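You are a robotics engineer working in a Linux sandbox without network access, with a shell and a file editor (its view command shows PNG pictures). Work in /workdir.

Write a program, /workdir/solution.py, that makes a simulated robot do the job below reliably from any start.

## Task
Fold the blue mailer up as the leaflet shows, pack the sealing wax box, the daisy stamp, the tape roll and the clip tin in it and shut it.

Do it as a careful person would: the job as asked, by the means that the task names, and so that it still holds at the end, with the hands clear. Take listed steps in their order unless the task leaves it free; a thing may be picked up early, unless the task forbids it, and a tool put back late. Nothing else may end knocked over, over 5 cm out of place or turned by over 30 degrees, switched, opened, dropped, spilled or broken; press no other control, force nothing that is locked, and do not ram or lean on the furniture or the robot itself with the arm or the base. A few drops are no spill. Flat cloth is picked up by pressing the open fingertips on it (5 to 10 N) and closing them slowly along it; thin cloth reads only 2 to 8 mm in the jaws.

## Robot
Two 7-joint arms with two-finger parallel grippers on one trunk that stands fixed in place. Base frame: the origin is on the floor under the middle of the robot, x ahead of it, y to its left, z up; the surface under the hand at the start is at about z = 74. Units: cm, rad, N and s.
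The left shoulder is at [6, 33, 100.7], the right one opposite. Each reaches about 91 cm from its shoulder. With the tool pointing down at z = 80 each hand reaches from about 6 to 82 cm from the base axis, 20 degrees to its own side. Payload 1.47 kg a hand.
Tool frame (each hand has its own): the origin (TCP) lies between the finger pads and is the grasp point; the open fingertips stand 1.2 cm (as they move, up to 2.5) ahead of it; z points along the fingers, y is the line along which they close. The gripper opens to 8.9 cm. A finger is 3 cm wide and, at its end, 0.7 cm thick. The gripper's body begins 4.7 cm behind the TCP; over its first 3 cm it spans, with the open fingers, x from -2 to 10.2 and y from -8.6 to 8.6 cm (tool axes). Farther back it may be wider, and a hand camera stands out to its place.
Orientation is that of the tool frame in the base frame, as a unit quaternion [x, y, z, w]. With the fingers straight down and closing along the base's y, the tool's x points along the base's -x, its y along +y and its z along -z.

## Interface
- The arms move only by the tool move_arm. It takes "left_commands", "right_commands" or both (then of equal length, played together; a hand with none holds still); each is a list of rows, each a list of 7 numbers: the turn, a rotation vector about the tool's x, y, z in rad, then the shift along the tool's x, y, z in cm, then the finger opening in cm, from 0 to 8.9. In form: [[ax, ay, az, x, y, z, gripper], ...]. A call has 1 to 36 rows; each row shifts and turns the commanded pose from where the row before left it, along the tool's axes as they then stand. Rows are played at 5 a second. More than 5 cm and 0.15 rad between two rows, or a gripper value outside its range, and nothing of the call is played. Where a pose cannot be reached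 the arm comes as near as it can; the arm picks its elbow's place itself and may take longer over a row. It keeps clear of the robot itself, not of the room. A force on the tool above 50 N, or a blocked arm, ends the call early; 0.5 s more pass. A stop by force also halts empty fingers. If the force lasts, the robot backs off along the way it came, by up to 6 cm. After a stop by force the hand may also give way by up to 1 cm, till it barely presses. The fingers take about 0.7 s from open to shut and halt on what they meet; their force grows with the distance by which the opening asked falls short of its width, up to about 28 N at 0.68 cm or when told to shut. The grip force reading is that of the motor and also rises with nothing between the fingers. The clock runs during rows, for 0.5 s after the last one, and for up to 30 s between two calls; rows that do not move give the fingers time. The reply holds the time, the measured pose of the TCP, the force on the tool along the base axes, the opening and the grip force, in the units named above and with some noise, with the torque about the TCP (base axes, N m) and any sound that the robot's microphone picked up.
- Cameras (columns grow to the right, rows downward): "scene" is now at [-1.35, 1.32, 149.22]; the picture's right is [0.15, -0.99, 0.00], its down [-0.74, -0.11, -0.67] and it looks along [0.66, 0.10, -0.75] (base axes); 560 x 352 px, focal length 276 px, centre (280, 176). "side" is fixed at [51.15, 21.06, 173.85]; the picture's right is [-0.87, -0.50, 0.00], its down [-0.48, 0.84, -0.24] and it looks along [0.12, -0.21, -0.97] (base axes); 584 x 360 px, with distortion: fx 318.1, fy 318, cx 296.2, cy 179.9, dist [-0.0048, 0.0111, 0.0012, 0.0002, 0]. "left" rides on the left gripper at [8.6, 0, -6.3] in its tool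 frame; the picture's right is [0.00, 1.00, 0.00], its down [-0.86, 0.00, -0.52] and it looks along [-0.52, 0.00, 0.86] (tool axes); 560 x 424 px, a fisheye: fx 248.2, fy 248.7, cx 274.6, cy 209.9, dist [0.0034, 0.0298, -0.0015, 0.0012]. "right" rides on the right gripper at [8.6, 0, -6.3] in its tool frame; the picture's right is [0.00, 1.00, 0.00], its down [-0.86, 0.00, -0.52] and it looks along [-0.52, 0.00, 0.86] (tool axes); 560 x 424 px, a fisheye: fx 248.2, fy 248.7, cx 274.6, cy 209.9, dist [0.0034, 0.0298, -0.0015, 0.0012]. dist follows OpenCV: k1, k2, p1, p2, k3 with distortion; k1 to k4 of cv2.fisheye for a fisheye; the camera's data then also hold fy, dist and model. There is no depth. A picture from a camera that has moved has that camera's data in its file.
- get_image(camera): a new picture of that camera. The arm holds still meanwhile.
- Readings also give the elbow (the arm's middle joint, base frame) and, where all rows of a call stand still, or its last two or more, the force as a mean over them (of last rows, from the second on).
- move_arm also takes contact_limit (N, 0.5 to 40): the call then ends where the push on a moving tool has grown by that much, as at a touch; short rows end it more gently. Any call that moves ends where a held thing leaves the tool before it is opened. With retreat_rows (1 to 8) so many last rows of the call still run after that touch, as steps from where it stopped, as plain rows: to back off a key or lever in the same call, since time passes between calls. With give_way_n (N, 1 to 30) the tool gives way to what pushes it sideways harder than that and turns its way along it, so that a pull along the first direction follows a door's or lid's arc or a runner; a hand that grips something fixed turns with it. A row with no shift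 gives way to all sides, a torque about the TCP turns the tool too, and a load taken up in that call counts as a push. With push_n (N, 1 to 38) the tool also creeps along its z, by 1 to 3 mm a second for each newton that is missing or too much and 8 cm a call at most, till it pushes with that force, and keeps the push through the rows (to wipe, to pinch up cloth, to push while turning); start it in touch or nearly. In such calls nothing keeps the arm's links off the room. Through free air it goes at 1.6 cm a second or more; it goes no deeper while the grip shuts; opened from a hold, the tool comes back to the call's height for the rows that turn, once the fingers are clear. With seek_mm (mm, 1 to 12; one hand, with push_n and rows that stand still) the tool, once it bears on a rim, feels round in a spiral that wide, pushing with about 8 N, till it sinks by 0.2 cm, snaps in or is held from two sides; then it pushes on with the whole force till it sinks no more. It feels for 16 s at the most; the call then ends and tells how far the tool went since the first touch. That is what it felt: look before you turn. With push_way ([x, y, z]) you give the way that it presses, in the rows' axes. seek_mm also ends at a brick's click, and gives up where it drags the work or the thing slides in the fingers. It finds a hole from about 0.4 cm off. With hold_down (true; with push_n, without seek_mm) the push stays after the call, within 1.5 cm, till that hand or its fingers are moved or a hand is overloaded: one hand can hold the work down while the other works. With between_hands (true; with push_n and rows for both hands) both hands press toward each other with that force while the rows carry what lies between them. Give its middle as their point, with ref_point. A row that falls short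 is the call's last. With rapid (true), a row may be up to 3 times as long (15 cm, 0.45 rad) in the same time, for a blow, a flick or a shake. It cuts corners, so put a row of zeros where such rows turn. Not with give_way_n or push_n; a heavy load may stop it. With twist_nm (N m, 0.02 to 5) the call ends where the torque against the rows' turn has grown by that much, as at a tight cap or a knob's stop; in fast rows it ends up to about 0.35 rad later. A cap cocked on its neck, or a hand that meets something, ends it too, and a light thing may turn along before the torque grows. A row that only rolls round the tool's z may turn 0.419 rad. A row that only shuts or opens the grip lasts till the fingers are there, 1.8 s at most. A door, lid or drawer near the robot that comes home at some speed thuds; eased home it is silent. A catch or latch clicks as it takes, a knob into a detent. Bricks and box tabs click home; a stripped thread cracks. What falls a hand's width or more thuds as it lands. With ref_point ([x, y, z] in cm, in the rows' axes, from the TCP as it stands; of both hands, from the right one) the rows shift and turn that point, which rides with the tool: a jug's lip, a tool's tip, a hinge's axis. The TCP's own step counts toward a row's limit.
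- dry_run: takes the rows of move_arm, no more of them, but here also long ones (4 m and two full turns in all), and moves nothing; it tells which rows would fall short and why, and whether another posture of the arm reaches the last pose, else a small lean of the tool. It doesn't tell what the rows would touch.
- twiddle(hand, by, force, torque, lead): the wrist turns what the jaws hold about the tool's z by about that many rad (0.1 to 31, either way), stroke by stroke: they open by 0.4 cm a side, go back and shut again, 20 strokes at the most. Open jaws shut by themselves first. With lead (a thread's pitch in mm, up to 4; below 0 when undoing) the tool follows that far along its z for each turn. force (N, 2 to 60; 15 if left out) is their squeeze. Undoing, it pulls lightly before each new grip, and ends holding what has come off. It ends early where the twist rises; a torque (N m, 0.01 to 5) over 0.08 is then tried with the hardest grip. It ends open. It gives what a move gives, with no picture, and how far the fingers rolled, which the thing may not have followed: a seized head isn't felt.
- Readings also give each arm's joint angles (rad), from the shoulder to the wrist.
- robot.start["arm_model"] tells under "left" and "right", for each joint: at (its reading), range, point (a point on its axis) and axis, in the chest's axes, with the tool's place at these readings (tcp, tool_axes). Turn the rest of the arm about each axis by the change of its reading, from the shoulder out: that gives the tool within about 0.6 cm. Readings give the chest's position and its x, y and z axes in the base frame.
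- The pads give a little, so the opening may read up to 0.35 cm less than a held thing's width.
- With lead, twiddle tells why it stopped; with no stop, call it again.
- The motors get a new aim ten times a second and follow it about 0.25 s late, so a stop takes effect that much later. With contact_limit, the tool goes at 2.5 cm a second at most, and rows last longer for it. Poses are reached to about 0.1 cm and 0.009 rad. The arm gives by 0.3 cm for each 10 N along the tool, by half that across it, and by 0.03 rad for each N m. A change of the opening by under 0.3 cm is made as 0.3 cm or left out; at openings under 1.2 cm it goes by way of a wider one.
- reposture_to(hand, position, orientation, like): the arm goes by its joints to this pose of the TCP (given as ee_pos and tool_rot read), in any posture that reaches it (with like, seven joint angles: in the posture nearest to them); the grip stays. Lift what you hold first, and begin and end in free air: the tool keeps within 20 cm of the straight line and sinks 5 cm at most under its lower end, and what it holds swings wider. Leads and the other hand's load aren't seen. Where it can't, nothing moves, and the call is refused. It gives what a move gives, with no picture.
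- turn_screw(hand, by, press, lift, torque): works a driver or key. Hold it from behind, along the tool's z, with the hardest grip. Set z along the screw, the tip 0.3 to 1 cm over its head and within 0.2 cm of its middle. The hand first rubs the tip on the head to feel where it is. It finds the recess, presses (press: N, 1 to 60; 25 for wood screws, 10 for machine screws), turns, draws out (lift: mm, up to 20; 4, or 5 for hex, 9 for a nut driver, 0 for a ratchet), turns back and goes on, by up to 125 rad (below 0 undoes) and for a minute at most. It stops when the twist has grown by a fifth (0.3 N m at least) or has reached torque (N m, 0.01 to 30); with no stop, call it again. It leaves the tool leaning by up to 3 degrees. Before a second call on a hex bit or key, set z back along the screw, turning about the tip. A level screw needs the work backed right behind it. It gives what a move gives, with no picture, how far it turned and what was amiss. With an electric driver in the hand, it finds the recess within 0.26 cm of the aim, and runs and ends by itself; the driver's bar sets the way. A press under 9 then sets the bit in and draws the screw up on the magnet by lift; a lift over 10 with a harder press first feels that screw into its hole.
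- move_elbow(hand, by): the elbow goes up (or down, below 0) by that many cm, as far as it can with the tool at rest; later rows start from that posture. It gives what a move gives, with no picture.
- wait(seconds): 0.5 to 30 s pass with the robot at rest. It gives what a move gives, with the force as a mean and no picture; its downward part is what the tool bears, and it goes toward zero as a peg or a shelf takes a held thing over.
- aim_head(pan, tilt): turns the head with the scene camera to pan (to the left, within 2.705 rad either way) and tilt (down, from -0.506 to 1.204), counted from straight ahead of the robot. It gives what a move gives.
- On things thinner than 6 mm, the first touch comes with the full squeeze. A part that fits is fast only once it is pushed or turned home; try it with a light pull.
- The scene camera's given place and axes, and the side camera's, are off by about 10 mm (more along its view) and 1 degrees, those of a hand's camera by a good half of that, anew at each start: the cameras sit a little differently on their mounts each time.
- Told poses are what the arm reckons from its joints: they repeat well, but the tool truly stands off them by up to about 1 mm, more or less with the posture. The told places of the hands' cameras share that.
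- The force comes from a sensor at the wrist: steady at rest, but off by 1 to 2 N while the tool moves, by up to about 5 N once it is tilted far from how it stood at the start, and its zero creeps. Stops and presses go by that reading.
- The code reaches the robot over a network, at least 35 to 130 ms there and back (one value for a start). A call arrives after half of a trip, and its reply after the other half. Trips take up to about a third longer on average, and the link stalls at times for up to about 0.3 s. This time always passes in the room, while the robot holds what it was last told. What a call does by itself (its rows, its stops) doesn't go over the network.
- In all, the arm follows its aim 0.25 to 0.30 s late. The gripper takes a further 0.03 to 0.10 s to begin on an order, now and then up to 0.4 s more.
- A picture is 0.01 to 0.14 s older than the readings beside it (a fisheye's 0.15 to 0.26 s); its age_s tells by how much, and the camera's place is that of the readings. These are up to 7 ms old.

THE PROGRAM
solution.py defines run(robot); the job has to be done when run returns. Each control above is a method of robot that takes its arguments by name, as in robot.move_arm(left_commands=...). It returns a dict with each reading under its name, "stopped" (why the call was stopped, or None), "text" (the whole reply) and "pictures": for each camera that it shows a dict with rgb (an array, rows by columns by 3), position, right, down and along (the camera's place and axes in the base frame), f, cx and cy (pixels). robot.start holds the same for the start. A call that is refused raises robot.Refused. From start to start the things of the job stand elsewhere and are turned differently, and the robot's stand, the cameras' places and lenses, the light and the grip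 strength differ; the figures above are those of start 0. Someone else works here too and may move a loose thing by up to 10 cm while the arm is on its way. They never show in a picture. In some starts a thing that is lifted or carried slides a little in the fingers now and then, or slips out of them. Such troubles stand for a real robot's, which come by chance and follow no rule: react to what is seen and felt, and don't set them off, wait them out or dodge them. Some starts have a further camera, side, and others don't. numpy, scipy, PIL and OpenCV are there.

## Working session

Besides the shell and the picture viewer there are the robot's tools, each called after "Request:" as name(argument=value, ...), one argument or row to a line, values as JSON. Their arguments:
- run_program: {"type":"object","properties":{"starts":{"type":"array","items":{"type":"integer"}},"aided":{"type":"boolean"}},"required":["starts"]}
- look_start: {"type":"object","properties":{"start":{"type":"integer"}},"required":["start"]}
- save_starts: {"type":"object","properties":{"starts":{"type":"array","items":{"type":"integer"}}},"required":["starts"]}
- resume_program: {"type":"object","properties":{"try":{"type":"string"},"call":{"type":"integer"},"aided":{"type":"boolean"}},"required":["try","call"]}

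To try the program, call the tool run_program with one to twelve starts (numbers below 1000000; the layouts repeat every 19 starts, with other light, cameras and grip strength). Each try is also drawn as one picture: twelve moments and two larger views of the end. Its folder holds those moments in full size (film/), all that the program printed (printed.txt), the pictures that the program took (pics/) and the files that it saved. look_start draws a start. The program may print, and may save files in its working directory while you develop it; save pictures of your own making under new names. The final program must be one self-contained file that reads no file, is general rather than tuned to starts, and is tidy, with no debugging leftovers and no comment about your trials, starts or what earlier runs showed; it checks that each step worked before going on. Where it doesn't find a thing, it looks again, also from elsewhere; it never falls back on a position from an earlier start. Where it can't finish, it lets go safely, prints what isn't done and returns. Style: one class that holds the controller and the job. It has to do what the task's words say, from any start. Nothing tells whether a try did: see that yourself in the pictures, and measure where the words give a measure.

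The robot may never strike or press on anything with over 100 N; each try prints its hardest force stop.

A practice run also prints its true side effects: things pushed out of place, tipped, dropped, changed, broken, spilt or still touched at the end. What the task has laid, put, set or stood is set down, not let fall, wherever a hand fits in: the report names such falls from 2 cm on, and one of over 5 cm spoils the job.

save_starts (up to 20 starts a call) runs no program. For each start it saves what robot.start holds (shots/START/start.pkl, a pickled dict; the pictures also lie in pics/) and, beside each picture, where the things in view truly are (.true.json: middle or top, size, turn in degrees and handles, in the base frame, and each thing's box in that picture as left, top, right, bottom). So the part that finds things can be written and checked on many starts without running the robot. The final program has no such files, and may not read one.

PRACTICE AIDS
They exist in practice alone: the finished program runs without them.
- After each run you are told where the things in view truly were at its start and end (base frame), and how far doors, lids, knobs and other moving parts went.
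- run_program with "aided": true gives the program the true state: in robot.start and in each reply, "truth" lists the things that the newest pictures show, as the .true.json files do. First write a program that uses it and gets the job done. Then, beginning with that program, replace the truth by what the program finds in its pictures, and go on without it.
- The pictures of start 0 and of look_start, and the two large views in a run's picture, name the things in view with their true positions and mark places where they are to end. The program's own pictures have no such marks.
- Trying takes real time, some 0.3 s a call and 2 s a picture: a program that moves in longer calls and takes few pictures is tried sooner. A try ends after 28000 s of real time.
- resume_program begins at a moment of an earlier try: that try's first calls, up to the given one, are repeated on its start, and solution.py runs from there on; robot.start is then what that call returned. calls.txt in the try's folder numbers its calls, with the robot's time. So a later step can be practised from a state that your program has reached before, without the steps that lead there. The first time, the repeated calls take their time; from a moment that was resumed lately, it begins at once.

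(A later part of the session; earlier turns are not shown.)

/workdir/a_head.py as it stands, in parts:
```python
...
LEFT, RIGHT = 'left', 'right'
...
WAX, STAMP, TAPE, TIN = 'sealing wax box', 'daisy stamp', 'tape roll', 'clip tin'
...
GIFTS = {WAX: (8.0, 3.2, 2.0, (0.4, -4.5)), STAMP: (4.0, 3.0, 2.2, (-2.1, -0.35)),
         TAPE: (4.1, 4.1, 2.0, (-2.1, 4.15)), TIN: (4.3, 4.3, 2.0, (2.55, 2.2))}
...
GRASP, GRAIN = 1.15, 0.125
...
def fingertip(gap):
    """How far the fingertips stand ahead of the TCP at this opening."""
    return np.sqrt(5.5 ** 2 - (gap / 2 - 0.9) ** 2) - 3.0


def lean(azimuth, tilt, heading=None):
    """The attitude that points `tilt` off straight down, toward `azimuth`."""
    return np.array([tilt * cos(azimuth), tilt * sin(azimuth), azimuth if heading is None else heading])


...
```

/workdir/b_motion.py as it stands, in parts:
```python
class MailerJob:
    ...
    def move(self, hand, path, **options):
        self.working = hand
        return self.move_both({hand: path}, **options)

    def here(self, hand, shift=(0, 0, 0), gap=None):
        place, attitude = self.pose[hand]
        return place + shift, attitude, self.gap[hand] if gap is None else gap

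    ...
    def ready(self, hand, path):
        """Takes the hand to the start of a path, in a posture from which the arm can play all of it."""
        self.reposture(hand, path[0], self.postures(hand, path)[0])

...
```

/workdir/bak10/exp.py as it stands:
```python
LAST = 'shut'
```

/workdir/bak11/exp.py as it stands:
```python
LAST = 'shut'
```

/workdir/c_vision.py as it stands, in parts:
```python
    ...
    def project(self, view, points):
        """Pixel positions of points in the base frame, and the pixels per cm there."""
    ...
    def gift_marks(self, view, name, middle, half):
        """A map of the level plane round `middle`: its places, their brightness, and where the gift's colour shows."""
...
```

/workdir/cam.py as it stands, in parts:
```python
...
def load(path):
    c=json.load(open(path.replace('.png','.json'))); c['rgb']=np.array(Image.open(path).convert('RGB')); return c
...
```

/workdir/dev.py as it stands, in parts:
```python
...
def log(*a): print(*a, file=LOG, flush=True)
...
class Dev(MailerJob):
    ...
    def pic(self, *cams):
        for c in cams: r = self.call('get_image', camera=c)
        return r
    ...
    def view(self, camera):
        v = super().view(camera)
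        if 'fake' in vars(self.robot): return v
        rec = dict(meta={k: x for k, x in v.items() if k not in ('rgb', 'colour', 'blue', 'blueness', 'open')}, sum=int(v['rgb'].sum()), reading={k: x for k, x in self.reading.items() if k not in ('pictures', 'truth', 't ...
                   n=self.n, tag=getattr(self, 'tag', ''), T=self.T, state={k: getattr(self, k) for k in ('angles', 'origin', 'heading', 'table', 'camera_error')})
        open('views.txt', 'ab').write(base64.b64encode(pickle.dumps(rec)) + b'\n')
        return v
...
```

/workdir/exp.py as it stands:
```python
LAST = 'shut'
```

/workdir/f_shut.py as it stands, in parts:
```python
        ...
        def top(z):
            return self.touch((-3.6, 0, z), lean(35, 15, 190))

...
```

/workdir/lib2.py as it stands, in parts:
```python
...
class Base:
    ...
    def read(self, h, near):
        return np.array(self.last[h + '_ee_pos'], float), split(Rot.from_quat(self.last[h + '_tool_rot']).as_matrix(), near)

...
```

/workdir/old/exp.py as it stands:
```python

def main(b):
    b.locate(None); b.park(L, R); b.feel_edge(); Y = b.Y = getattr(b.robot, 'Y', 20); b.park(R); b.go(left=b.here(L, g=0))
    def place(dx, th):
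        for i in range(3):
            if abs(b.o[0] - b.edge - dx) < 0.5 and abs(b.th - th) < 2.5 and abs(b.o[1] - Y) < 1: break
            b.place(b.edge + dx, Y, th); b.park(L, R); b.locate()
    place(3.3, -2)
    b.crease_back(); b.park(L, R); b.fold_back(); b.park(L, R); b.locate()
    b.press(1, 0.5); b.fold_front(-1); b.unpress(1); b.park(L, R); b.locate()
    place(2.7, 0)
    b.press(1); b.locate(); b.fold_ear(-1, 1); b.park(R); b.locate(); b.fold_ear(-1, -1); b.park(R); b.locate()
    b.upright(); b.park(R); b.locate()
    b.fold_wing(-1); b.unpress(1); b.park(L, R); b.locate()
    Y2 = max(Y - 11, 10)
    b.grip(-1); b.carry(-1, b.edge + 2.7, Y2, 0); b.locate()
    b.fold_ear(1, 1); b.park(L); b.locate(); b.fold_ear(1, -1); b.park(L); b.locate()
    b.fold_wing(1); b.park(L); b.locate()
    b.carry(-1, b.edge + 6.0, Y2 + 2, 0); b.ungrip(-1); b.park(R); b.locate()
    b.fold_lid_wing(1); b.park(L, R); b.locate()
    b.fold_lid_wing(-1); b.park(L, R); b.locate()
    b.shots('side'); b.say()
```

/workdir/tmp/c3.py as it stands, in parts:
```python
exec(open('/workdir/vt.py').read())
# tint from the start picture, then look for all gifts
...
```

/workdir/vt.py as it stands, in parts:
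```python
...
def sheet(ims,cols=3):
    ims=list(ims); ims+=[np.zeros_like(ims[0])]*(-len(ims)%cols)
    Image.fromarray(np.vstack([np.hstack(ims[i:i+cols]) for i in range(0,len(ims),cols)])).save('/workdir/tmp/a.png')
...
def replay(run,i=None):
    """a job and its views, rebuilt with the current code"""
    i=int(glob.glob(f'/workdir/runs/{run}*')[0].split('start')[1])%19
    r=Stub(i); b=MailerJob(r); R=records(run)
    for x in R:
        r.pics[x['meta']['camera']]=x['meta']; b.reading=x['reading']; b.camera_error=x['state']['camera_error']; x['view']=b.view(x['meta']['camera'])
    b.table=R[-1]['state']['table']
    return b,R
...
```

Request:
run_program(
  starts=[112,116],
  aided=true,
)

```text
start 112: the program ran to its end; ended at 715 s after 376 calls; force stops 0; side effects: none; picture: runs/069_start112/film.png
truly, at the start (base frame, cm): blue mailer middle [60.5, 23.2, 74.1], turned -60.0 degrees; sealing wax box middle [66.9, -16.2, 75.4], turned -82.0 degrees; blue mailer inside top [60.9, 23.4, 74.2], turned -60.0 degrees; daisy stamp middle [56.9, -7.6, 75.5], turned -175.0 degrees; tape roll middle [64.8, -5.9, 75.4], turned -168.0 degrees; clip tin middle [59.2, -18.3, 75.4], turned -153.0 degrees; blue mailer left front ear middle [47.6, 28.8, 74.1], turned to -0.0 degrees (shut 90.0, open 0.0); blue mailer front wall middle [53.2, 19.0, 74.1], turned to 0.0 degrees (shut 90.0, open 0.0); blue mailer left outer wall middle [54.5, 33.5, 74.1], turned to -0.0 degrees (shut 90.0, open 0.0); blue mailer left wall top middle [52.9, 36.2, 74.1], turned to 0.0 degrees (shut 90.0, open 0.0); blue mailer left inner wall middle [51.4, 38.8, 74.1], turned to 0.0 degrees (shut 90.0, open 0.0); blue mailer right front ear middle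 [59.1, 9.3, 74.1], turned to -0.0 degrees (shut 90.0, open 0.0); blue mailer left back ear middle [62.0, 37.2, 74.1], turned to 0.0 degrees (shut 90.0, open 0.0); blue mailer back wall middle [67.8, 27.5, 74.1], turned to -0.0 degrees (shut 90.0, open 0.0); blue mailer right outer wall middle [66.5, 12.9, 74.1], turned to -0.0 degrees (shut 90.0, open 0.0); blue mailer right wall top middle [68.1, 10.3, 74.1], turned to 0.0 degrees (shut 90.0, open 0.0)
truly, at the end (base frame, cm): blue mailer middle [56.8, 15.5, 74.1], turned -91.0 degrees; sealing wax box middle [57.3, 10.9, 75.2], turned 1.0 degrees; blue mailer inside top [57.2, 15.5, 74.2], turned -91.0 degrees; daisy stamp middle [54.5, 15.1, 75.3], turned 180.0 degrees; tape roll middle [54.5, 19.8, 75.2], turned -169.0 degrees; clip tin middle [59.4, 17.9, 75.2], turned -154.0 degrees; blue mailer left wall top middle [57.0, 24.4, 79.8], turned to 88.1 degrees (shut 90.0, open 0.0); blue mailer right wall top middle [56.7, 6.6, 79.8], turned to 88.8 degrees (shut 90.0, open 0.0); blue mailer left front ear middle [53.8, 24.4, 76.8], turned to 89.5 degrees (shut 90.0, open 0.0); blue mailer left lid wing middle [56.9, 23.5, 77.5], turned to 95.9 degrees (shut 90.0, open 0.0); blue mailer right lid wing middle [56.7, 7.4, 77.5], turned to 94.6 degrees (shut 90.0, open 0.0); blue mailer right front ear middle [53.5, 6.7, 76.8], turned to 89.5 degrees (shut 90.0, open 0.0); blue mailer left outer wall middle [57.0, 24.6, 77.0], turned to 89.5 degrees (shut 90.0, open 0.0); blue mailer right outer wall middle [56.7, 6.4, 77.0], turned to 89.6 degrees (shut 90.0, open 0.0); blue mailer left inner wall middle [57.0, 24.1, 77.0], turned to 91.5 degrees (shut 90.0, open 0.0); blue mailer right inner wall middle [56.7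, 6.9, 77.0], turned to 91.4 degrees (shut 90.0, open 0.0)
truly, parts that move: blue mailer left front ear turns from 90 (shut) to 0 (open) degrees: -0 at the start, -59.1 to 160.9 on the way, 89.5 at the end; blue mailer front wall turns from 90 (shut) to 0 (open) degrees: 0 at the start, 0 to 157.6 on the way, 89.4 at the end; blue mailer left outer wall turns from 90 (shut) to 0 (open) degrees: -0 at the start, -0 to 89.6 on the way, 89.5 at the end; blue mailer left wall top turns from 90 (shut) to 0 (open) degrees: 0 at the start, 0 to 100.5 on the way, 88.1 at the end; blue mailer left inner wall turns from 90 (shut) to 0 (open) degrees: 0 at the start, -0.1 to 99.2 on the way, 91.5 at the end; blue mailer right front ear turns from 90 (shut) to 0 (open) degrees: -0 at the start, -59.1 to 165.1 on the way, 89.5 at the end; blue mailer left back ear turns from 90 (shut) to 0 (open) degrees: 0 at the start, -29.7 to 156.7 on the way, 89.5 at the end; blue mailer back wall turns from 90 (shut) to 0 (open) degrees: -0 at the start, -0 to 157.9 on the way, 90.7 at the end
The mailer is folded, packed and shut.

start 116: the program ran to its end; ended at 688 s after 358 calls; force stops 0; side effects: none; picture: runs/069_start116/film.png
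truly, at the start (base frame, cm): blue mailer middle [61.6, 19.2, 74.1], turned -74.0 degrees; sealing wax box middle [58.6, -16.4, 75.4], turned 164.0 degrees; blue mailer inside top [62.0, 19.3, 74.2], turned -74.0 degrees; daisy stamp middle [70.6, -10.8, 75.5], turned 71.0 degrees; tape roll middle [68.9, -18.7, 75.4], turned 78.0 degrees; clip tin middle [59.9, -8.5, 75.4], turned 93.0 degrees; blue mailer left front ear middle [50.5, 27.7, 74.1], turned to -0.0 degrees (shut 90.0, open 0.0); blue mailer front wall middle [53.5, 16.9, 74.1], turned to 0.0 degrees (shut 90.0, open 0.0); blue mailer left outer wall middle [58.3, 30.7, 74.1], turned to -0.0 degrees (shut 90.0, open 0.0); blue mailer right front ear middle [56.8, 6.0, 74.1], turned to -0.0 degrees (shut 90.0, open 0.0); blue mailer left wall top middle [57.4, 33.6, 74.1], turned to 0.0 degrees (shut 90.0, open 0.0); gift tray middle [63.9, -13.5, 74.6], turned 78.0 degrees; blue mailer left inner wall middle [56.5, 36.5, 74.1], turned to 0.0 degrees (shut 90.0, open 0.0); blue mailer right outer wall middle [64.9, 7.7, 74.1], turned to -0.0 degrees (shut 90.0, open 0.0); blue mailer left back ear middle [66.4, 32.4, 74.1], turned to 0.0 degrees (shut 90.0, open 0.0); blue mailer back wall middle [69.7, 21.6, 74.1], turned to -0.0 degrees (shut 90.0, open 0.0)
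truly, at the end (base frame, cm): blue mailer middle [57.0, 15.1, 74.1], turned -90.0 degrees; sealing wax box middle [57.8, 10.6, 75.2], turned -178.0 degrees; blue mailer inside top [57.4, 15.1, 74.2], turned -90.0 degrees; daisy stamp middle [54.8, 14.6, 75.3], turned 1.0 degrees; tape roll middle [54.7, 19.4, 75.2], turned 75.0 degrees; clip tin middle [59.7, 17.5, 75.2], turned 93.0 degrees; blue mailer left wall top middle [56.9, 24.0, 79.8], turned to 92.3 degrees (shut 90.0, open 0.0); blue mailer right wall top middle [57.1, 6.3, 79.8], turned to 93.4 degrees (shut 90.0, open 0.0); blue mailer left lid wing middle [56.9, 23.2, 77.5], turned to 95.2 degrees (shut 90.0, open 0.0); blue mailer left front ear middle [53.8, 24.0, 76.8], turned to 89.5 degrees (shut 90.0, open 0.0); blue mailer right front ear middle [53.9, 6.3, 76.8], turned to 89.5 degrees (shut 90.0, open 0.0); blue mailer right lid wing middle [57.0, 7.0, 77.5], turned to 93.9 degrees (shut 90.0, open 0.0); blue mailer left outer wall middle [56.9, 24.2, 77.0], turned to 89.6 degrees (shut 90.0, open 0.0); blue mailer right outer wall middle [57.1, 6.0, 77.0], turned to 89.5 degrees (shut 90.0, open 0.0); blue mailer left inner wall middle [56.9, 23.8, 77.0], turned to 87.8 degrees (shut 90.0, open 0.0); blue mailer right inner wall middle [57.1, 6.6, 77.0], turned to 85.9 degrees (shut 90.0, open 0.0)
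truly, parts that move: blue mailer left front ear turns from 90 (shut) to 0 (open) degrees: -0 at the start, -68.6 to 163.8 on the way, 89.5 at the end; blue mailer front wall turns from 90 (shut) to 0 (open) degrees: 0 at the start, 0 to 160.4 on the way, 89.5 at the end; blue mailer left outer wall turns from 90 (shut) to 0 (open) degrees: -0 at the start, -0 to 90.4 on the way, 89.6 at the end; blue mailer right front ear turns from 90 (shut) to 0 (open) degrees: -0 at the start, -68.6 to 158 on the way, 89.5 at the end; blue mailer left wall top turns from 90 (shut) to 0 (open) degrees: 0 at the start, 0 to 102.7 on the way, 92.3 at the end; blue mailer left inner wall turns from 90 (shut) to 0 (open) degrees: 0 at the start, -0.1 to 105.5 on the way, 87.8 at the end; blue mailer right outer wall turns from 90 (shut) to 0 (open) degrees: -0 at the start, -0 to 90.4 on the way, 89.5 at the end; blue mailer left back ear turns from 90 (shut) to 0 (open) degrees: 0 at the start, -25.6 to 159.2 on the way, 89.5 at the end
The mailer is folded, packed and shut.
```

```bash
cd /workdir && grep -a "^gains" runs/069*/log.txt; sed -n '/^== pack_gifts/,/^== fold_lid/p' runs/069_start112/log.txt | cut -c1-220 | grep -av "ready\|locate" | head -70; grep -a "spot\|^plan" runs/069_start116/log.txt | cut -c1-160 | head -12
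```

```text
runs/069_start112/log.txt:gains {'scene': array([0.93, 1.  , 1.01], dtype=float32), 'left': array([0.95, 1.  , 1.02], dtype=float32), 'right': array([1.03, 1.  , 0.98], dtype=float32)}
runs/069_start116/log.txt:gains {'scene': array([1.03, 1.  , 0.95], dtype=float32), 'left': array([0.91, 1.  , 1.04], dtype=float32), 'right': array([1.13, 1.  , 0.93], dtype=float32)}
== pack_gifts after call 214
#217 spot tape  (22, 26) err [0.0 -0.0 0.0] -14 from middle [-1.2 6.1 0.0] [0.91 0.91] ([64.8, -5.9, 75.4], -168.0, 0)
#217 spot clip  (22, 26) err [-0.0 0.0 0.0] -30 from middle [-6.8 -6.3 0.0] [0.98] ([59.2, -18.3, 75.4], -153.0, 0)
#217 spot daisy (22, 26) err [-0.0 0.1 0.0] -0 from middle [-9.1 4.4 0.0] [ 0.97  0.22  0.05 -0.02] ([56.9, -7.6, 75.5], -175.0, 0)
#217 spot seali (22, 26) err [-0.0 0.1 0.0] 1 from middle [0.9 -4.2 0.0] [0.9 0.9 0.9 0.9] ([66.9, -16.2, 75.4], -82.0, 0)
plan seali [0.0 0.0 0.0] [99.  12.   5.2]
#219 take: R[13.1 -31.5 6.4] F[-0.0 0.2 0.2] g5.17 | [0.0 -0.1 0.1] y1 t0 
#221 spot seali (4, 4) err [-0.0 0.2 0.0] -0 from middle [-0.0 0.1 0.0] [0.92 0.92 0.92 0.92] ([66.9, -16.2, 75.4], -82.0, 0)
#222 take: R[13.1 -31.5 1.4] F[0.3 -0.5 0.1] g5.17 | [0.0 -0.1 0.1] y1 t0 
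#223 take: R[13.1 -31.5 1.2] F[0.2 -0.2 0.0] g3.13 | [0.0 -0.1 0.1] y1 t0 
#224 pack: R[0.4 -4.5 10.0] F[-0.5 -0.1 -0.8] g3.13 | [0.0 -0.1 0.1] y1 t0  <seali tool[-0.2 0.1 2.4] t1>
#226 spot seali (4, 2) err [0.1 0.0 -0.1] 1 from middle [0.3 0.1 0.0] [0.93 0.93 0.93] ([54.7, 11.1, 84.3], -1.0, 1)
#227 set_down: R[0.4 -4.5 3.7] F[-0.5 -0.0 -0.4] g3.13 | [0.0 0.0 0.1] y0 t0  <seali tool[-0.2 0.1 2.3] t1>
#228 set_down: R[0.4 -4.5 1.0] F[-0.2 0.1 0.2] g3.13 | [0.0 0.0 0.1] y0 t0  <seali tool[-0.3 0.1 2.4] t1>
   !! stopped in row 13 (right hand): the force on the tool changed by as much as was asked; the commanded pose now lies on the row's line, as far along as the tool got []
#229 set_down: R[0.3 -4.6 8.6] F[-0.6 0.3 0.0] g3.72 | [0.0 0.0 0.1] y0 t0 
#230 pack: R[-0.1 -0.1 16.5] F[-0.4 -0.0 0.3] g6.01 | [0.0 0.0 0.1] y0 t0 
#232 spot seali (8, 10) err [-0.1 0.0 0.0] -2 from middle [0.6 -4.4 0.0] [0.82 0.82 0.82 0.82] ([54.8, 11.1, 75.2], 0.0, 0)
#233 pack: R[-4.1 -21.9 17.3] F[-0.1 0.3 -0.3] g6.01 | [0.0 0.0 0.1] y0 t0 
#239 spot tape  (22, 26) err [0.0 -0.0 0.0] -10 from middle [-1.2 6.1 0.0] [0.92 0.92 0.24] ([64.8, -5.9, 75.4], -168.0, 0)
#239 spot clip  (22, 26) err [-0.0 0.0 0.0] -30 from middle [-6.8 -6.3 0.0] [0.98] ([59.2, -18.3, 75.4], -153.0, 0)
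#239 spot daisy (22, 26) err [-0.0 0.1 0.0] -0 from middle [-9.1 4.4 0.0] [0.97 0.08 0.08 0.07] ([56.9, -7.6, 75.5], -175.0, 0)
plan daisy [0.0 0.0 0.0] [184.5  12.    5. ]
#241 take: R[2.7 -23.1 6.7] F[-0.6 -0.1 -0.1] g5.0 | [-0.0 -0.0 0.1] y0 t0 
#243 spot daisy (4, 4) err [-0.2 0.1 0.0] 1 from middle [-0.2 0.1 0.0] [ 0.7  -0.15  0.2 ] ([56.9, -7.6, 75.5], -175.0, 0)
#244 take: R[2.8 -23.1 1.7] F[0.1 0.2 -0.3] g5.04 | [-0.0 -0.0 0.1] y0 t0 
#245 take: R[2.8 -23.1 1.5] F[-0.0 0.1 -0.1] g3.0 | [-0.0 -0.0 0.1] y0 t0 
#246 pack: R[-2.0 -0.4 10.2] F[-0.3 0.1 -0.6] g3.0 | [-0.0 -0.0 0.1] y0 t0  <daisy tool[0.1 0.1 2.5] t0>
#248 spot daisy (4, 2) err [-0.2 0.1 0.0] -2 from middle [-0.2 0.1 0.0] [0.95] ([52.1, 15.2, 84.3], 180.0, 0)
#249 set_down: R[-2.0 -0.4 3.9] F[-0.2 -0.0 -0.1] g3.0 | [0.0 0.0 0.1] y0 t0  <daisy tool[0.1 0.1 2.4] t0>
#250 set_down: R[-2.0 -0.4 1.4] F[-0.6 -0.3 0.0] g3.0 | [0.0 0.0 0.1] y0 t0  <daisy tool[0.1 0.1 2.4] t0>
   !! stopped in row 13 (right hand): the force on the tool changed by as much as was asked; the commanded pose now lies on the row's line, as far along as the tool got []
#251 set_down: R[-2.1 -0.4 8.8] F[-0.4 0.1 -0.4] g3.49 | [0.0 0.0 0.1] y0 t0 
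#252 pack: R[-0.0 -0.0 16.6] F[-0.2 0.2 -0.5] g6.01 | [0.0 0.0 0.1] y0 t0 
#254 spot daisy (8, 10) err [-0.0 0.0 0.0] -2 from middle [-2.1 -0.3 0.0] [0.28 1.  ] ([52.1, 15.2, 75.3], 180.0, 0)
#255 pack: R[-4.0 -22.0 17.6] F[0.0 0.0 -0.3] g6.01 | [0.0 0.0 0.1] y0 t0 
#261 spot tape  (22, 26) err [0.0 0.0 0.0] -10 from middle [-1.2 6.1 0.0] [0.92 0.92 0.5 ] ([64.8, -5.9, 75.4], -168.0, 0)
#261 spot clip  (22, 26) err [-0.0 0.0 0.0] -27 from middle [-6.8 -6.3 0.0] [0.98] ([59.2, -18.3, 75.4], -153.0, 0)
plan tape  [0.0 0.0 0.0] [180.   12.    6.1]
#263 take: R[10.6 -21.4 6.5] F[-0.5 -0.1 0.3] g6.01 | [-0.0 -0.0 0.1] y0 t0 
#265 spot tape  (4, 4) err [-0.0 -0.0 0.0] -10 from middle [-0.1 -0.0 0.0] [0.94 0.94 0.94 0.94] ([64.8, -5.9, 75.4], -168.0, 0)
#266 take: R[10.6 -21.5 1.5] F[-0.1 0.1 -0.4] g6.01 | [-0.0 -0.0 0.1] y0 t0 
#267 take: R[10.7 -21.5 1.2] F[-0.2 0.1 -0.4] g4.16 | [-0.0 -0.0 0.1] y0 t0 
#268 pack: R[-2.0 4.1 9.9] F[-0.3 -0.2 -0.4] g4.16 | [-0.0 -0.0 0.1] y0 t0  <tape  tool[0.1 0.1 2.2] t0>
#270 spot tape  (4, 2) err [-0.2 0.1 0.1] -10 from middle [-0.2 0.1 0.0] [0.93 0.68 0.93 0.93] ([52.1, 19.7, 84.1], -168.0, 0)
#271 set_down: R[-2.0 4.1 3.5] F[-0.3 -0.1 -0.5] g4.16 | [-0.0 0.0 0.1] y0 t0  <tape  tool[0.2 0.1 2.2] t0>
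#272 set_down: R[-2.0 4.1 1.5] F[-0.5 0.1 0.2] g4.16 | [-0.0 0.0 0.1] y0 t0  <tape  tool[0.1 0.1 2.2] t0>
   !! stopped in row 11 (right hand): the force on the tool changed by as much as was asked; the commanded pose now lies on the row's line, as far along as the tool got []
#273 set_down: R[-2.1 4.1 8.7] F[-0.2 -0.7 -0.2] g4.56 | [-0.0 0.0 0.1] y0 t0  <tape  [52.0 19.8 75.2] t0>
#274 pack: R[-0.1 -0.2 16.2] F[-0.1 0.1 -0.6] g5.96 | [-0.0 0.0 0.1] y0 t0 
#276 spot tape  (8, 10) err [0.4 0.0 0.0] -8 from middle [-1.8 4.3 0.0] [0.78] ([52.0, 19.8, 75.2], -170.0, 0)
#277 pack: R[-4.1 -22.0 17.2] F[-0.3 0.3 -0.1] g5.96 | [-0.0 0.0 0.1] y0 t0 
#283 spot clip  (22, 26) err [-0.0 0.0 0.0] -27 from middle [-6.8 -6.3 0.0] [0.98] ([59.2, -18.3, 75.4], -153.0, 0)
plan clip  [0.0 0.0 0.0] [180.   12.    6.3]
#285 take: R[5.0 -33.8 6.6] F[-0.4 -0.3 -0.3] g6.28 | [-0.0 -0.0 0.1] y0 t0 
#287 spot clip  (4, 4) err [-0.2 0.0 0.0] -27 from middle [-0.1 -0.0 0.0] [0.97 0.97 0.97 0.97] ([59.2, -18.3, 75.4], -153.0, 0)
#288 take: R[5.0 -33.7 1.6] F[-0.6 0.2 -0.2] g6.28 | [-0.0 -0.0 0.1] y0 t0 
#289 take: R[5.0 -33.7 1.2] F[-0.5 0.5 -0.1] g4.24 | [-0.0 -0.0 0.1] y0 t0 
#290 pack: R[2.8 2.2 10.1] F[-0.1 0.2 -0.8] g4.24 | [-0.0 -0.0 0.1] y0 t0  <clip  tool[0.1 0.0 2.3] t0>
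#292 spot clip  (4, 2) err [0.3 -0.0 -0.1] -28 from middle [0.4 -0.0 0.0] [1. 1. 1.] ([56.9, 17.7, 84.3], -153.0, 0)
#293 set_down: R[2.7 2.2 3.8] F[-0.0 0.2 -0.5] g4.24 | [-0.0 -0.0 0.1] y0 t0  <clip  tool[0.0 0.1 2.3] t0>
#294 set_down: R[2.6 2.2 1.0] F[-0.5 -0.0 0.2] g4.24 | [-0.0 -0.0 0.1] y0 t0  <clip  tool[0.0 0.1 2.2] t0>
   !! stopped in row 13 (right hand): the force on the tool changed by as much as was asked; the commanded pose now lies on the row's line, as far along as the tool got []
#295 set_down: R[2.4 2.2 8.7] F[-0.3 0.6 -0.1] g4.83 | [-0.0 -0.0 0.1] y0 t0 
#296 pack: R[-0.1 0.1 16.2] F[-0.2 0.1 -0.4] g6.05 | [-0.0 -0.0 0.1] y0 t0 
#298 spot clip  (8, 10) err [0.0 0.1 0.0] -26 from middle [2.6 2.3 0.0] [1. 1.] ([56.8, 17.8, 75.2], -154.0, 0)
#299 pack: R[-4.1 -21.8 17.3] F[0.3 0.3 -0.2] g6.05 | [-0.0 -0.0 0.1] y0 t0 
gifts [('seali', '[0.7 -4.5 1.2]', 2, 0), ('daisy', '[-2.1 -0.5 1.3]', -179, 0), ('tape ', '[-2.2 4.2 1.2]', -169, 0), ('clip ', '[2.6 2.3 1.2]', -153, 0)]
== fold_lid_wings after call 308
#36 spot clip  (22, 26) err [-0.1 0.1 0.0] 86 from middle [-6.2 9.4 0.0] [0.97 0.97] ([59.9, -8.5, 75.4], 93.0, 0)
#36 spot daisy (22, 26) err [-0.3 0.0 0.0] -2 from middle [4.3 7.1 0.0] [0.89 0.05 0.1  0.01] ([70.6, -10.8, 75.5], 71.0, 0)
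#36 spot seali (22, 26) err [-0.1 0.1 0.0] 1 from middle [-7.5 1.5 0.0] [0.94 0.94 0.94 0.94] ([58.6, -16.4, 75.4], 164.0, 0)
#36 spot tape  (22, 26) err [-0.0 0.2 0.0] -81 from middle [2.9 -0.7 0.0] [0.94 0.94 0.94] ([68.9, -18.7, 75.4], 78.0, 0)
#198 spot clip  (22, 26) err [-0.2 0.0 0.0] 87 from middle [-6.3 5.0 0.0] [0.97] ([59.9, -8.5, 75.4], 93.0, 0)
#198 spot daisy (22, 26) err [-0.2 0.0 0.0] 1 from middle [4.4 2.7 0.0] [0.88 0.04 0.11 0.08] ([70.6, -10.8, 75.5], 71.0, 0)
#198 spot seali (22, 26) err [-0.1 0.2 0.0] -0 from middle [-7.5 -2.7 0.0] [0.95 0.95 0.95 0.95] ([58.6, -16.4, 75.4], 164.0, 0)
#198 spot tape  (22, 26) err [-0.1 0.2 0.0] -80 from middle [2.8 -5.0 0.0] [0.95 0.95 0.95 0.95] ([68.9, -18.7, 75.4], 78.0, 0)
plan seali [0.0 0.0 0.0] [163.5  12.    5.2]
#202 spot seali (4, 4) err [-0.0 0.1 0.0] -0 from middle [0.1 -0.1 0.0] [0.94 0.94 0.52 0.94] ([58.6, -16.4, 75.4], 164.0, 0)
#207 spot seali (4, 2) err [-1.2 0.2 0.1] -0 from middle [-1.0 0.1 0.0] [0.81 0.81 0.81 0.81] ([54.8, 10.6, 84.0], 179.0, 0)
#213 spot seali (8, 10) err [-0.2 0.1 0.0] -4 from middle [0.7 -4.5 0.0] [0.8 0.8 0.8 0.8] ([55.0, 10.8, 75.2], 179.0, 0)
```

```bash
cd /workdir && cp exp.py exp_plain.py && cat > exp_tight.py <<'E'
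LAST = 'pack_gifts'
def arrange(self, name, heading, dest, heading2):
    w = GIFTS[name][1]
    t = self.T[name]; top = np.array([*t['centre'][:2], t['foot_top_z'][1]]); dest = np.r_[dest, top[2]]
    def wp(p, h, up, gap): return p + (0, 0, up - GRASP + fingertip(w)), lean(0, 0, h), gap
    path = [wp(top, heading, 12, w + 2), wp(top, heading, 0, w + 2), wp(dest, heading2, 4, 0)]
    self.ready(RIGHT, path); self.move(RIGHT, [path[0]] * 3 + path[1:2], step=1.5)
    self.move(RIGHT, [wp(top, heading, 0, 0)] * 4 + [wp(top, heading, 4, 0), path[2], wp(dest, heading2, 0.6, 0)], step=1.5)
    self.move(RIGHT, [wp(dest, heading2, -0.5, 0)], step=0.25, contact_limit=3)
    self.move(RIGHT, [self.here(RIGHT, gap=w + .6)] * 3 + [wp(dest, heading2, 12, w + .6)], step=1.5)
    self.pic('scene'); log('ARRANGED', [(n[:5], self.T[n]['centre'], self.T[n]['yaw']) for n in GIFTS])
plain = Dev.pack_gifts
def pack_gifts(self):
    self.pic('scene')
    for a in PLAN: arrange(self, *a)
    plain(self)
Dev.pack_gifts = pack_gifts
E
cat exp_tight.py > exp.py; echo "PLAN = [(TIN, 90, (57.3, -12.5), 90), (TAPE, 180, (61.6,-15.0), 150)]" >> exp.py; python3 - <<'E'
import json,glob
for f in glob.glob('/workdir/shots/17/pics/*.true.json'):
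    for t in json.load(open(f))['things']:
        if 'tray' in t['name']: print(t)
E
./mk 069_start112 pack_gifts
```

```text
{'name': 'gift tray', 'centre': [62.1, -12.6, 74.6], 'size': [19.0, 24.0, 1.2], 'yaw': -168.0, 'tilt': 0, 'foot_top_z': [74.0, 75.2], 'box': [299, 80, 377, 166]}
{'name': 'gift tray', 'centre': [62.1, -12.6, 74.6], 'size': [19.0, 24.0, 1.2], 'yaw': -168.0, 'tilt': 0, 'foot_top_z': [74.0, 75.2], 'box': [308, 159, 387, 205]}
{'name': 'gift tray', 'centre': [62.1, -12.6, 74.6], 'size': [19.0, 24.0, 1.2], 'yaw': -168.0, 'tilt': 0, 'foot_top_z': [74.0, 75.2], 'box': [195, 174, 351, 283]}
{'name': 'gift tray', 'centre': [62.1, -12.6, 74.6], 'size': [19.0, 24.0, 1.2], 'yaw': -168.0, 'tilt': 0, 'foot_top_z': [74.0, 75.2], 'box': [71, 182, 182, 272]}
runs/069_start112 == pack_gifts after call 214
```

Request:
resume_program(
  try="069_start112",
  call=214,
  aided=true,
)

```text
start 112: the program ran to its end; ended at 604 s after 107 calls; force stops 0; side effects: none; picture: runs/070_start112/film.png
truly, at the start (base frame, cm): blue mailer middle [60.5, 23.2, 74.1], turned -60.0 degrees; sealing wax box middle [66.9, -16.2, 75.4], turned -82.0 degrees; blue mailer inside top [60.9, 23.4, 74.2], turned -60.0 degrees; daisy stamp middle [56.9, -7.6, 75.5], turned -175.0 degrees; tape roll middle [64.8, -5.9, 75.4], turned -168.0 degrees; clip tin middle [59.2, -18.3, 75.4], turned -153.0 degrees; blue mailer left front ear middle [47.6, 28.8, 74.1], turned to -0.0 degrees (shut 90.0, open 0.0); blue mailer front wall middle [53.2, 19.0, 74.1], turned to 0.0 degrees (shut 90.0, open 0.0); blue mailer left outer wall middle [54.5, 33.5, 74.1], turned to -0.0 degrees (shut 90.0, open 0.0); blue mailer left wall top middle [52.9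, 36.2, 74.1], turned to 0.0 degrees (shut 90.0, open 0.0); blue mailer left inner wall middle [51.4, 38.8, 74.1], turned to 0.0 degrees (shut 90.0, open 0.0); blue mailer right front ear middle [59.1, 9.3, 74.1], turned to -0.0 degrees (shut 90.0, open 0.0); blue mailer left back ear middle [62.0, 37.2, 74.1], turned to 0.0 degrees (shut 90.0, open 0.0); blue mailer back wall middle [67.8, 27.5, 74.1], turned to -0.0 degrees (shut 90.0, open 0.0); blue mailer right outer wall middle [66.5, 12.9, 74.1], turned to -0.0 degrees (shut 90.0, open 0.0); blue mailer right wall top middle [68.1, 10.3, 74.1], turned to 0.0 degrees (shut 90.0, open 0.0)
truly, at the end (base frame, cm): blue mailer middle [54.2, 15.5, 74.1], turned -90.0 degrees; sealing wax box middle [54.7, 11.0, 75.2], turned 1.0 degrees; blue mailer inside top [54.6, 15.5, 74.2], turned -90.0 degrees; daisy stamp middle [52.3, 14.8, 75.3], turned -178.0 degrees; tape roll middle [52.0, 19.7, 75.2], turned -153.0 degrees; clip tin middle [56.9, 17.9, 75.2], turned -153.0 degrees; blue mailer left lid wing middle [60.9, 25.9, 85.4], turned to -0.1 degrees (shut 90.0, open 0.0); blue mailer right lid wing middle [60.8, 5.1, 85.4], turned to 1.3 degrees (shut 90.0, open 0.0); blue mailer tuck flap middle [62.2, 15.5, 93.1], turned to 1.4 degrees (shut 90.0, open 0.0); blue mailer left wall top middle [54.3, 24.4, 79.8], turned to 88.2 degrees (shut 90.0, open 0.0); blue mailer right wall top middle [54.2, 6.6, 79.8], turned to 88.9 degrees (shut 90.0, open 0.0); blue mailer lid middle [60.8, 15.5, 85.2], turned to -9.1 degrees (shut 90.0, open 0.0); blue mailer left outer wall middle [54.3, 24.6, 77.0], turned to 89.5 degrees (shut 90.0, open 0.0); blue mailer left inner wall middle [54.3, 24.1, 77.0], turned to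 91.6 degrees (shut 90.0, open 0.0); blue mailer left front ear middle [51.1, 24.4, 76.8], turned to 89.5 degrees (shut 90.0, open 0.0); blue mailer right outer wall middle [54.2, 6.4, 77.0], turned to 89.6 degrees (shut 90.0, open 0.0)
truly, parts that move: blue mailer left front ear turns from 90 (shut) to 0 (open) degrees: -0 at the start, -59.1 to 160.9 on the way, 89.5 at the end; blue mailer front wall turns from 90 (shut) to 0 (open) degrees: 0 at the start, 0 to 157.6 on the way, 90.3 at the end; blue mailer left outer wall turns from 90 (shut) to 0 (open) degrees: -0 at the start, -0 to 89.6 on the way, 89.5 at the end; blue mailer left wall top turns from 90 (shut) to 0 (open) degrees: 0 at the start, 0 to 100.5 on the way, 88.2 at the end; blue mailer left inner wall turns from 90 (shut) to 0 (open) degrees: 0 at the start, -0.1 to 99.2 on the way, 91.6 at the end; blue mailer right front ear turns from 90 (shut) to 0 (open) degrees: -0 at the start, -59.1 to 165.1 on the way, 89.5 at the end; blue mailer left back ear turns from 90 (shut) to 0 (open) degrees: 0 at the start, -29.7 to 156.7 on the way, 89.5 at the end; blue mailer back wall turns from 90 (shut) to 0 (open) degrees: -0 at the start, -0 to 157.9 on the way, 89.2 at the end
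The mailer is folded, packed and shut.
```

```bash
cd /workdir && ls runs | tail -3 && cut -c1-200 runs/070_start112/log.txt | grep -a "ARRANGED\|^plan\|take:\|gifts\|NONE\|STOP\|(4, 4)" | grep -av ready
```

```text
069_start112
069_start116
070_start112
== pack_gifts after call 214
ARRANGED [('seali', [66.9, -16.2, 75.4], -82.0), ('daisy', [56.9, -7.6, 75.5], -175.0), ('tape ', [64.8, -5.9, 75.4], -168.0), ('clip ', [57.4, -12.5, 75.4], -153.0)]
ARRANGED [('seali', [66.9, -16.2, 75.4], -82.0), ('daisy', [57.0, -7.6, 75.5], -175.0), ('tape ', [61.6, -14.9, 75.4], 161.0), ('clip ', [57.4, -12.5, 75.4], -153.0)]
plan seali [0.4 0.1 0.0] [106.5  12.    4.4]
#232 take: R[12.9 -31.4 6.3] F[-0.0 0.1 0.4] g4.37 | [0.0 -0.1 0.1] y1 t0 
#234 spot seali (4, 4) err [0.0 0.1 0.0] -0 from middle [0.6 0.2 0.0] [0.71 0.92 0.92 0.92] ([66.9, -16.2, 75.4], -82.0, 0)
#235 take: R[12.8 -31.5 1.3] F[0.1 -0.3 0.2] g4.37 | [0.0 -0.1 0.1] y1 t0  <tape  tool[2.7 -4.7 1.7] t0>
#236 take: R[12.8 -31.6 1.3] F[0.2 -0.3 -0.1] g3.13 | [0.0 -0.1 0.1] y1 t0 
plan daisy [-0.0 0.4 0.0] [184.5  12.    4.2]
#254 take: R[2.5 -22.8 6.5] F[-0.5 0.2 0.2] g4.24 | [-0.1 -0.1 0.1] y0 t0 
#256 spot daisy (4, 4) err [-0.2 0.1 0.0] -0 from middle [-0.1 0.0 0.0] [0.61 0.12 0.12] ([56.9, -7.6, 75.5], -175.0, 0)
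#257 take: R[2.6 -22.7 1.5] F[0.3 0.1 0.5] g4.24 | [-0.1 -0.1 0.1] y0 t0 
#258 take: R[2.6 -22.8 1.4] F[0.3 0.0 -0.1] g3.0 | [-0.1 -0.1 0.1] y0 t0  <daisy tool[-0.1 0.1 2.4] t0>
plan tape  [0.0 0.0 0.0] [135.   12.    6.1]
#276 take: R[7.2 -30.4 6.5] F[0.2 -0.2 -0.2] g6.01 | [-0.1 -0.1 0.1] y0 t0 
#278 spot tape  (4, 4) err [0.1 -0.1 0.0] 17 from middle [-0.0 -0.0 0.0] [0.88 0.88 0.88 0.88] ([61.3, -14.8, 75.4], 160.0, 0)
#279 take: R[7.2 -30.4 1.6] F[-0.3 -0.1 -0.2] g6.01 | [-0.1 -0.1 0.1] y0 t0 
#280 take: R[7.3 -30.5 1.3] F[-0.3 -0.3 -0.4] g4.16 | [-0.1 -0.1 0.1] y0 t0 
plan clip  [0.0 0.0 0.0] [180.   12.    6.3]
#298 take: R[3.1 -27.9 6.6] F[0.4 0.4 -0.4] g6.24 | [-0.1 -0.1 0.1] y0 t0 
#300 spot clip  (4, 4) err [-0.2 0.1 0.0] -24 from middle [-0.1 -0.1 0.0] [0.96 0.96 0.96 0.96] ([57.4, -12.5, 75.4], -153.0, 0)
#301 take: R[3.2 -27.9 1.6] F[-0.0 0.1 0.2] g6.24 | [-0.1 -0.1 0.1] y0 t0 
#302 take: R[3.2 -27.9 1.3] F[-0.1 -0.0 0.2] g4.24 | [-0.1 -0.1 0.1] y0 t0  <clip  tool[0.0 0.1 2.3] t0>
gifts [('seali', '[0.6 -4.6 1.2]', 2, 0), ('daisy', '[-1.9 -0.8 1.3]', -177, 0), ('tape ', '[-2.2 4.1 1.2]', -152, 0), ('clip ', '[2.7 2.3 1.2]', -152, 0)]
```

```bash
cd /workdir && grep -a "^#23[0-4] spot" runs/070_start112/log.txt | cut -c1-170; cat > tmp/c4.py <<'E'
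exec(open('/workdir/vt.py').read())
b,R=replay('070_start112')
b.gains['right'][:]=(1.03,1,.98)
ims=[]
for x in R:
    if x['n'] in (230,234,256):
        b.robot.pics['right']=x['meta']; b.reading=x['reading']; b.camera_error=x['state']['camera_error']; v=b.view('right')
        for name in ((STAMP,) if x['n']==256 else (WAX,TAPE)):
            m=np.r_[x['T'][name]['centre'][:2],74.4+GIFTS[name][2]]
            places,light,marks=b.gift_marks(v,name,m,(7,7))
            px=b.project(v,places)[0].astype(np.float32); rgb=cv2.remap(v['rgb'],px,None,cv2.INTER_LINEAR)
            o=rgb.copy(); o[marks]=(0,255,0); ims.append(cv2.resize(np.vstack([rgb,o]),None,fx=2.5,fy=2.5,interpolation=cv2.INTER_NEAREST))
sheet(ims,5)
E
python3 tmp/c4.py; grep -ah "spot daisy (4, 4)" runs/06*/log.txt runs/05*/log.txt | sed 's/.*from middle \[[^]]*\] //' | cut -c1-30 | tr '\n' ';'
```

```text
#230 spot daisy (22, 26) err [-0.2 0.1 0.0] -0 from middle [-9.2 4.4 0.0] [ 0.97  0.22 -0.03  0.07] ([57.0, -7.6, 75.5], -175.0, 0)
#230 spot tape  (22, 26) err [0.1 0.0 0.0] 18 from middle [-4.3 -2.9 0.0] [0.97 0.97] ([61.6, -14.9, 75.4], 161.0, 0)
#230 spot seali (22, 26) err [-0.5 -0.1 0.0] 8 from middle [0.4 -4.3 0.0] [0.71 0.71 0.71 0.71] ([66.9, -16.2, 75.4], -82.0, 0)
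#230 spot clip  (22, 26) err [0.0 0.1 0.0] -30 from middle [-8.6 -0.5 0.0] [0.98] ([57.4, -12.5, 75.4], -153.0, 0)
#234 spot seali (4, 4) err [0.0 0.1 0.0] -0 from middle [0.6 0.2 0.0] [0.71 0.92 0.92 0.92] ([66.9, -16.2, 75.4], -82.0, 0)
[0.89 0.21 0.02] None;[0.69 0.19] None;[0.74 0.17] None;[0.79 0.24] None;[0.82 0.25 0.22] None;[0.82 0.1 ] None;[0.01 0.88 0.08] None;[-0.22  0.86  0.16] None;[ 0.63 -0.03  0.18] None;[0.84 0.21] None;[0.92 0.1 ] None;[0.8  0.12] None;[0.81 0.2 ] ([61.8, -15.5, 75.;[ 0.7  -0.15  0.2 ] ([56.9, -7;[0.79 0.1  0.47] ([70.6, -10.8;#227 spot daisy (4, 4) NONE [0;[0.78 0.2  0.33] ([70.6, -7.7,;[0.79 0.   0.12] ([70.8, -10.4;[0.79 0.22 0.18 0.33] ([62.4, ;[0.76 0.09 0.22] ([57.8, -11.2;[-0.23  0.78  0.13] ([67.2, -8;[0.74 0.16] ([61.7, -31.6, 75.;[0.77 0.2  0.04] ([61.8, -15.5;[-0.    0.88  0.12] ([60.0, -1;[ 0.59 -0.11  0.08] ([57.5, -1;[0.95] ([64.8, -9.5, 75.5], -1;[0.9] ([64.8, -9.5, 75.5], -11;[0.88 0.08] ([70.8, -6.0, 75.5;[0.82 0.03] ([59.4, -12.8, 75.;[0.89 0.15] ([71.8, -18.8, 75.;[0.76 0.21] ([61.7, -20.8, 75.;[0.68 0.16 0.34] ([67.5, -23.5;[0.81 0.19 0.13] ([70.6, -10.8;[0.83 0.05] ([62.4, -17.4, 75.;[0.81 0.13] ([59.9, -9.5, 75.5;[0.77 0.22] ([57.8, -14.1, 75.;[0.88 0.06] ([63.4, -10.3, 75.;[ 0.68 -0.06  0.06] ([56.9, -7;[0.88 0.18] ([70.8, -6.0, 75.5;[-0.18  0.78  0.19] ([67.2, -8;[0.88 0.14] ([59.4, -12.8, 75.;[0.8 0.3] ([61.7, -20.7, 75.5];
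```

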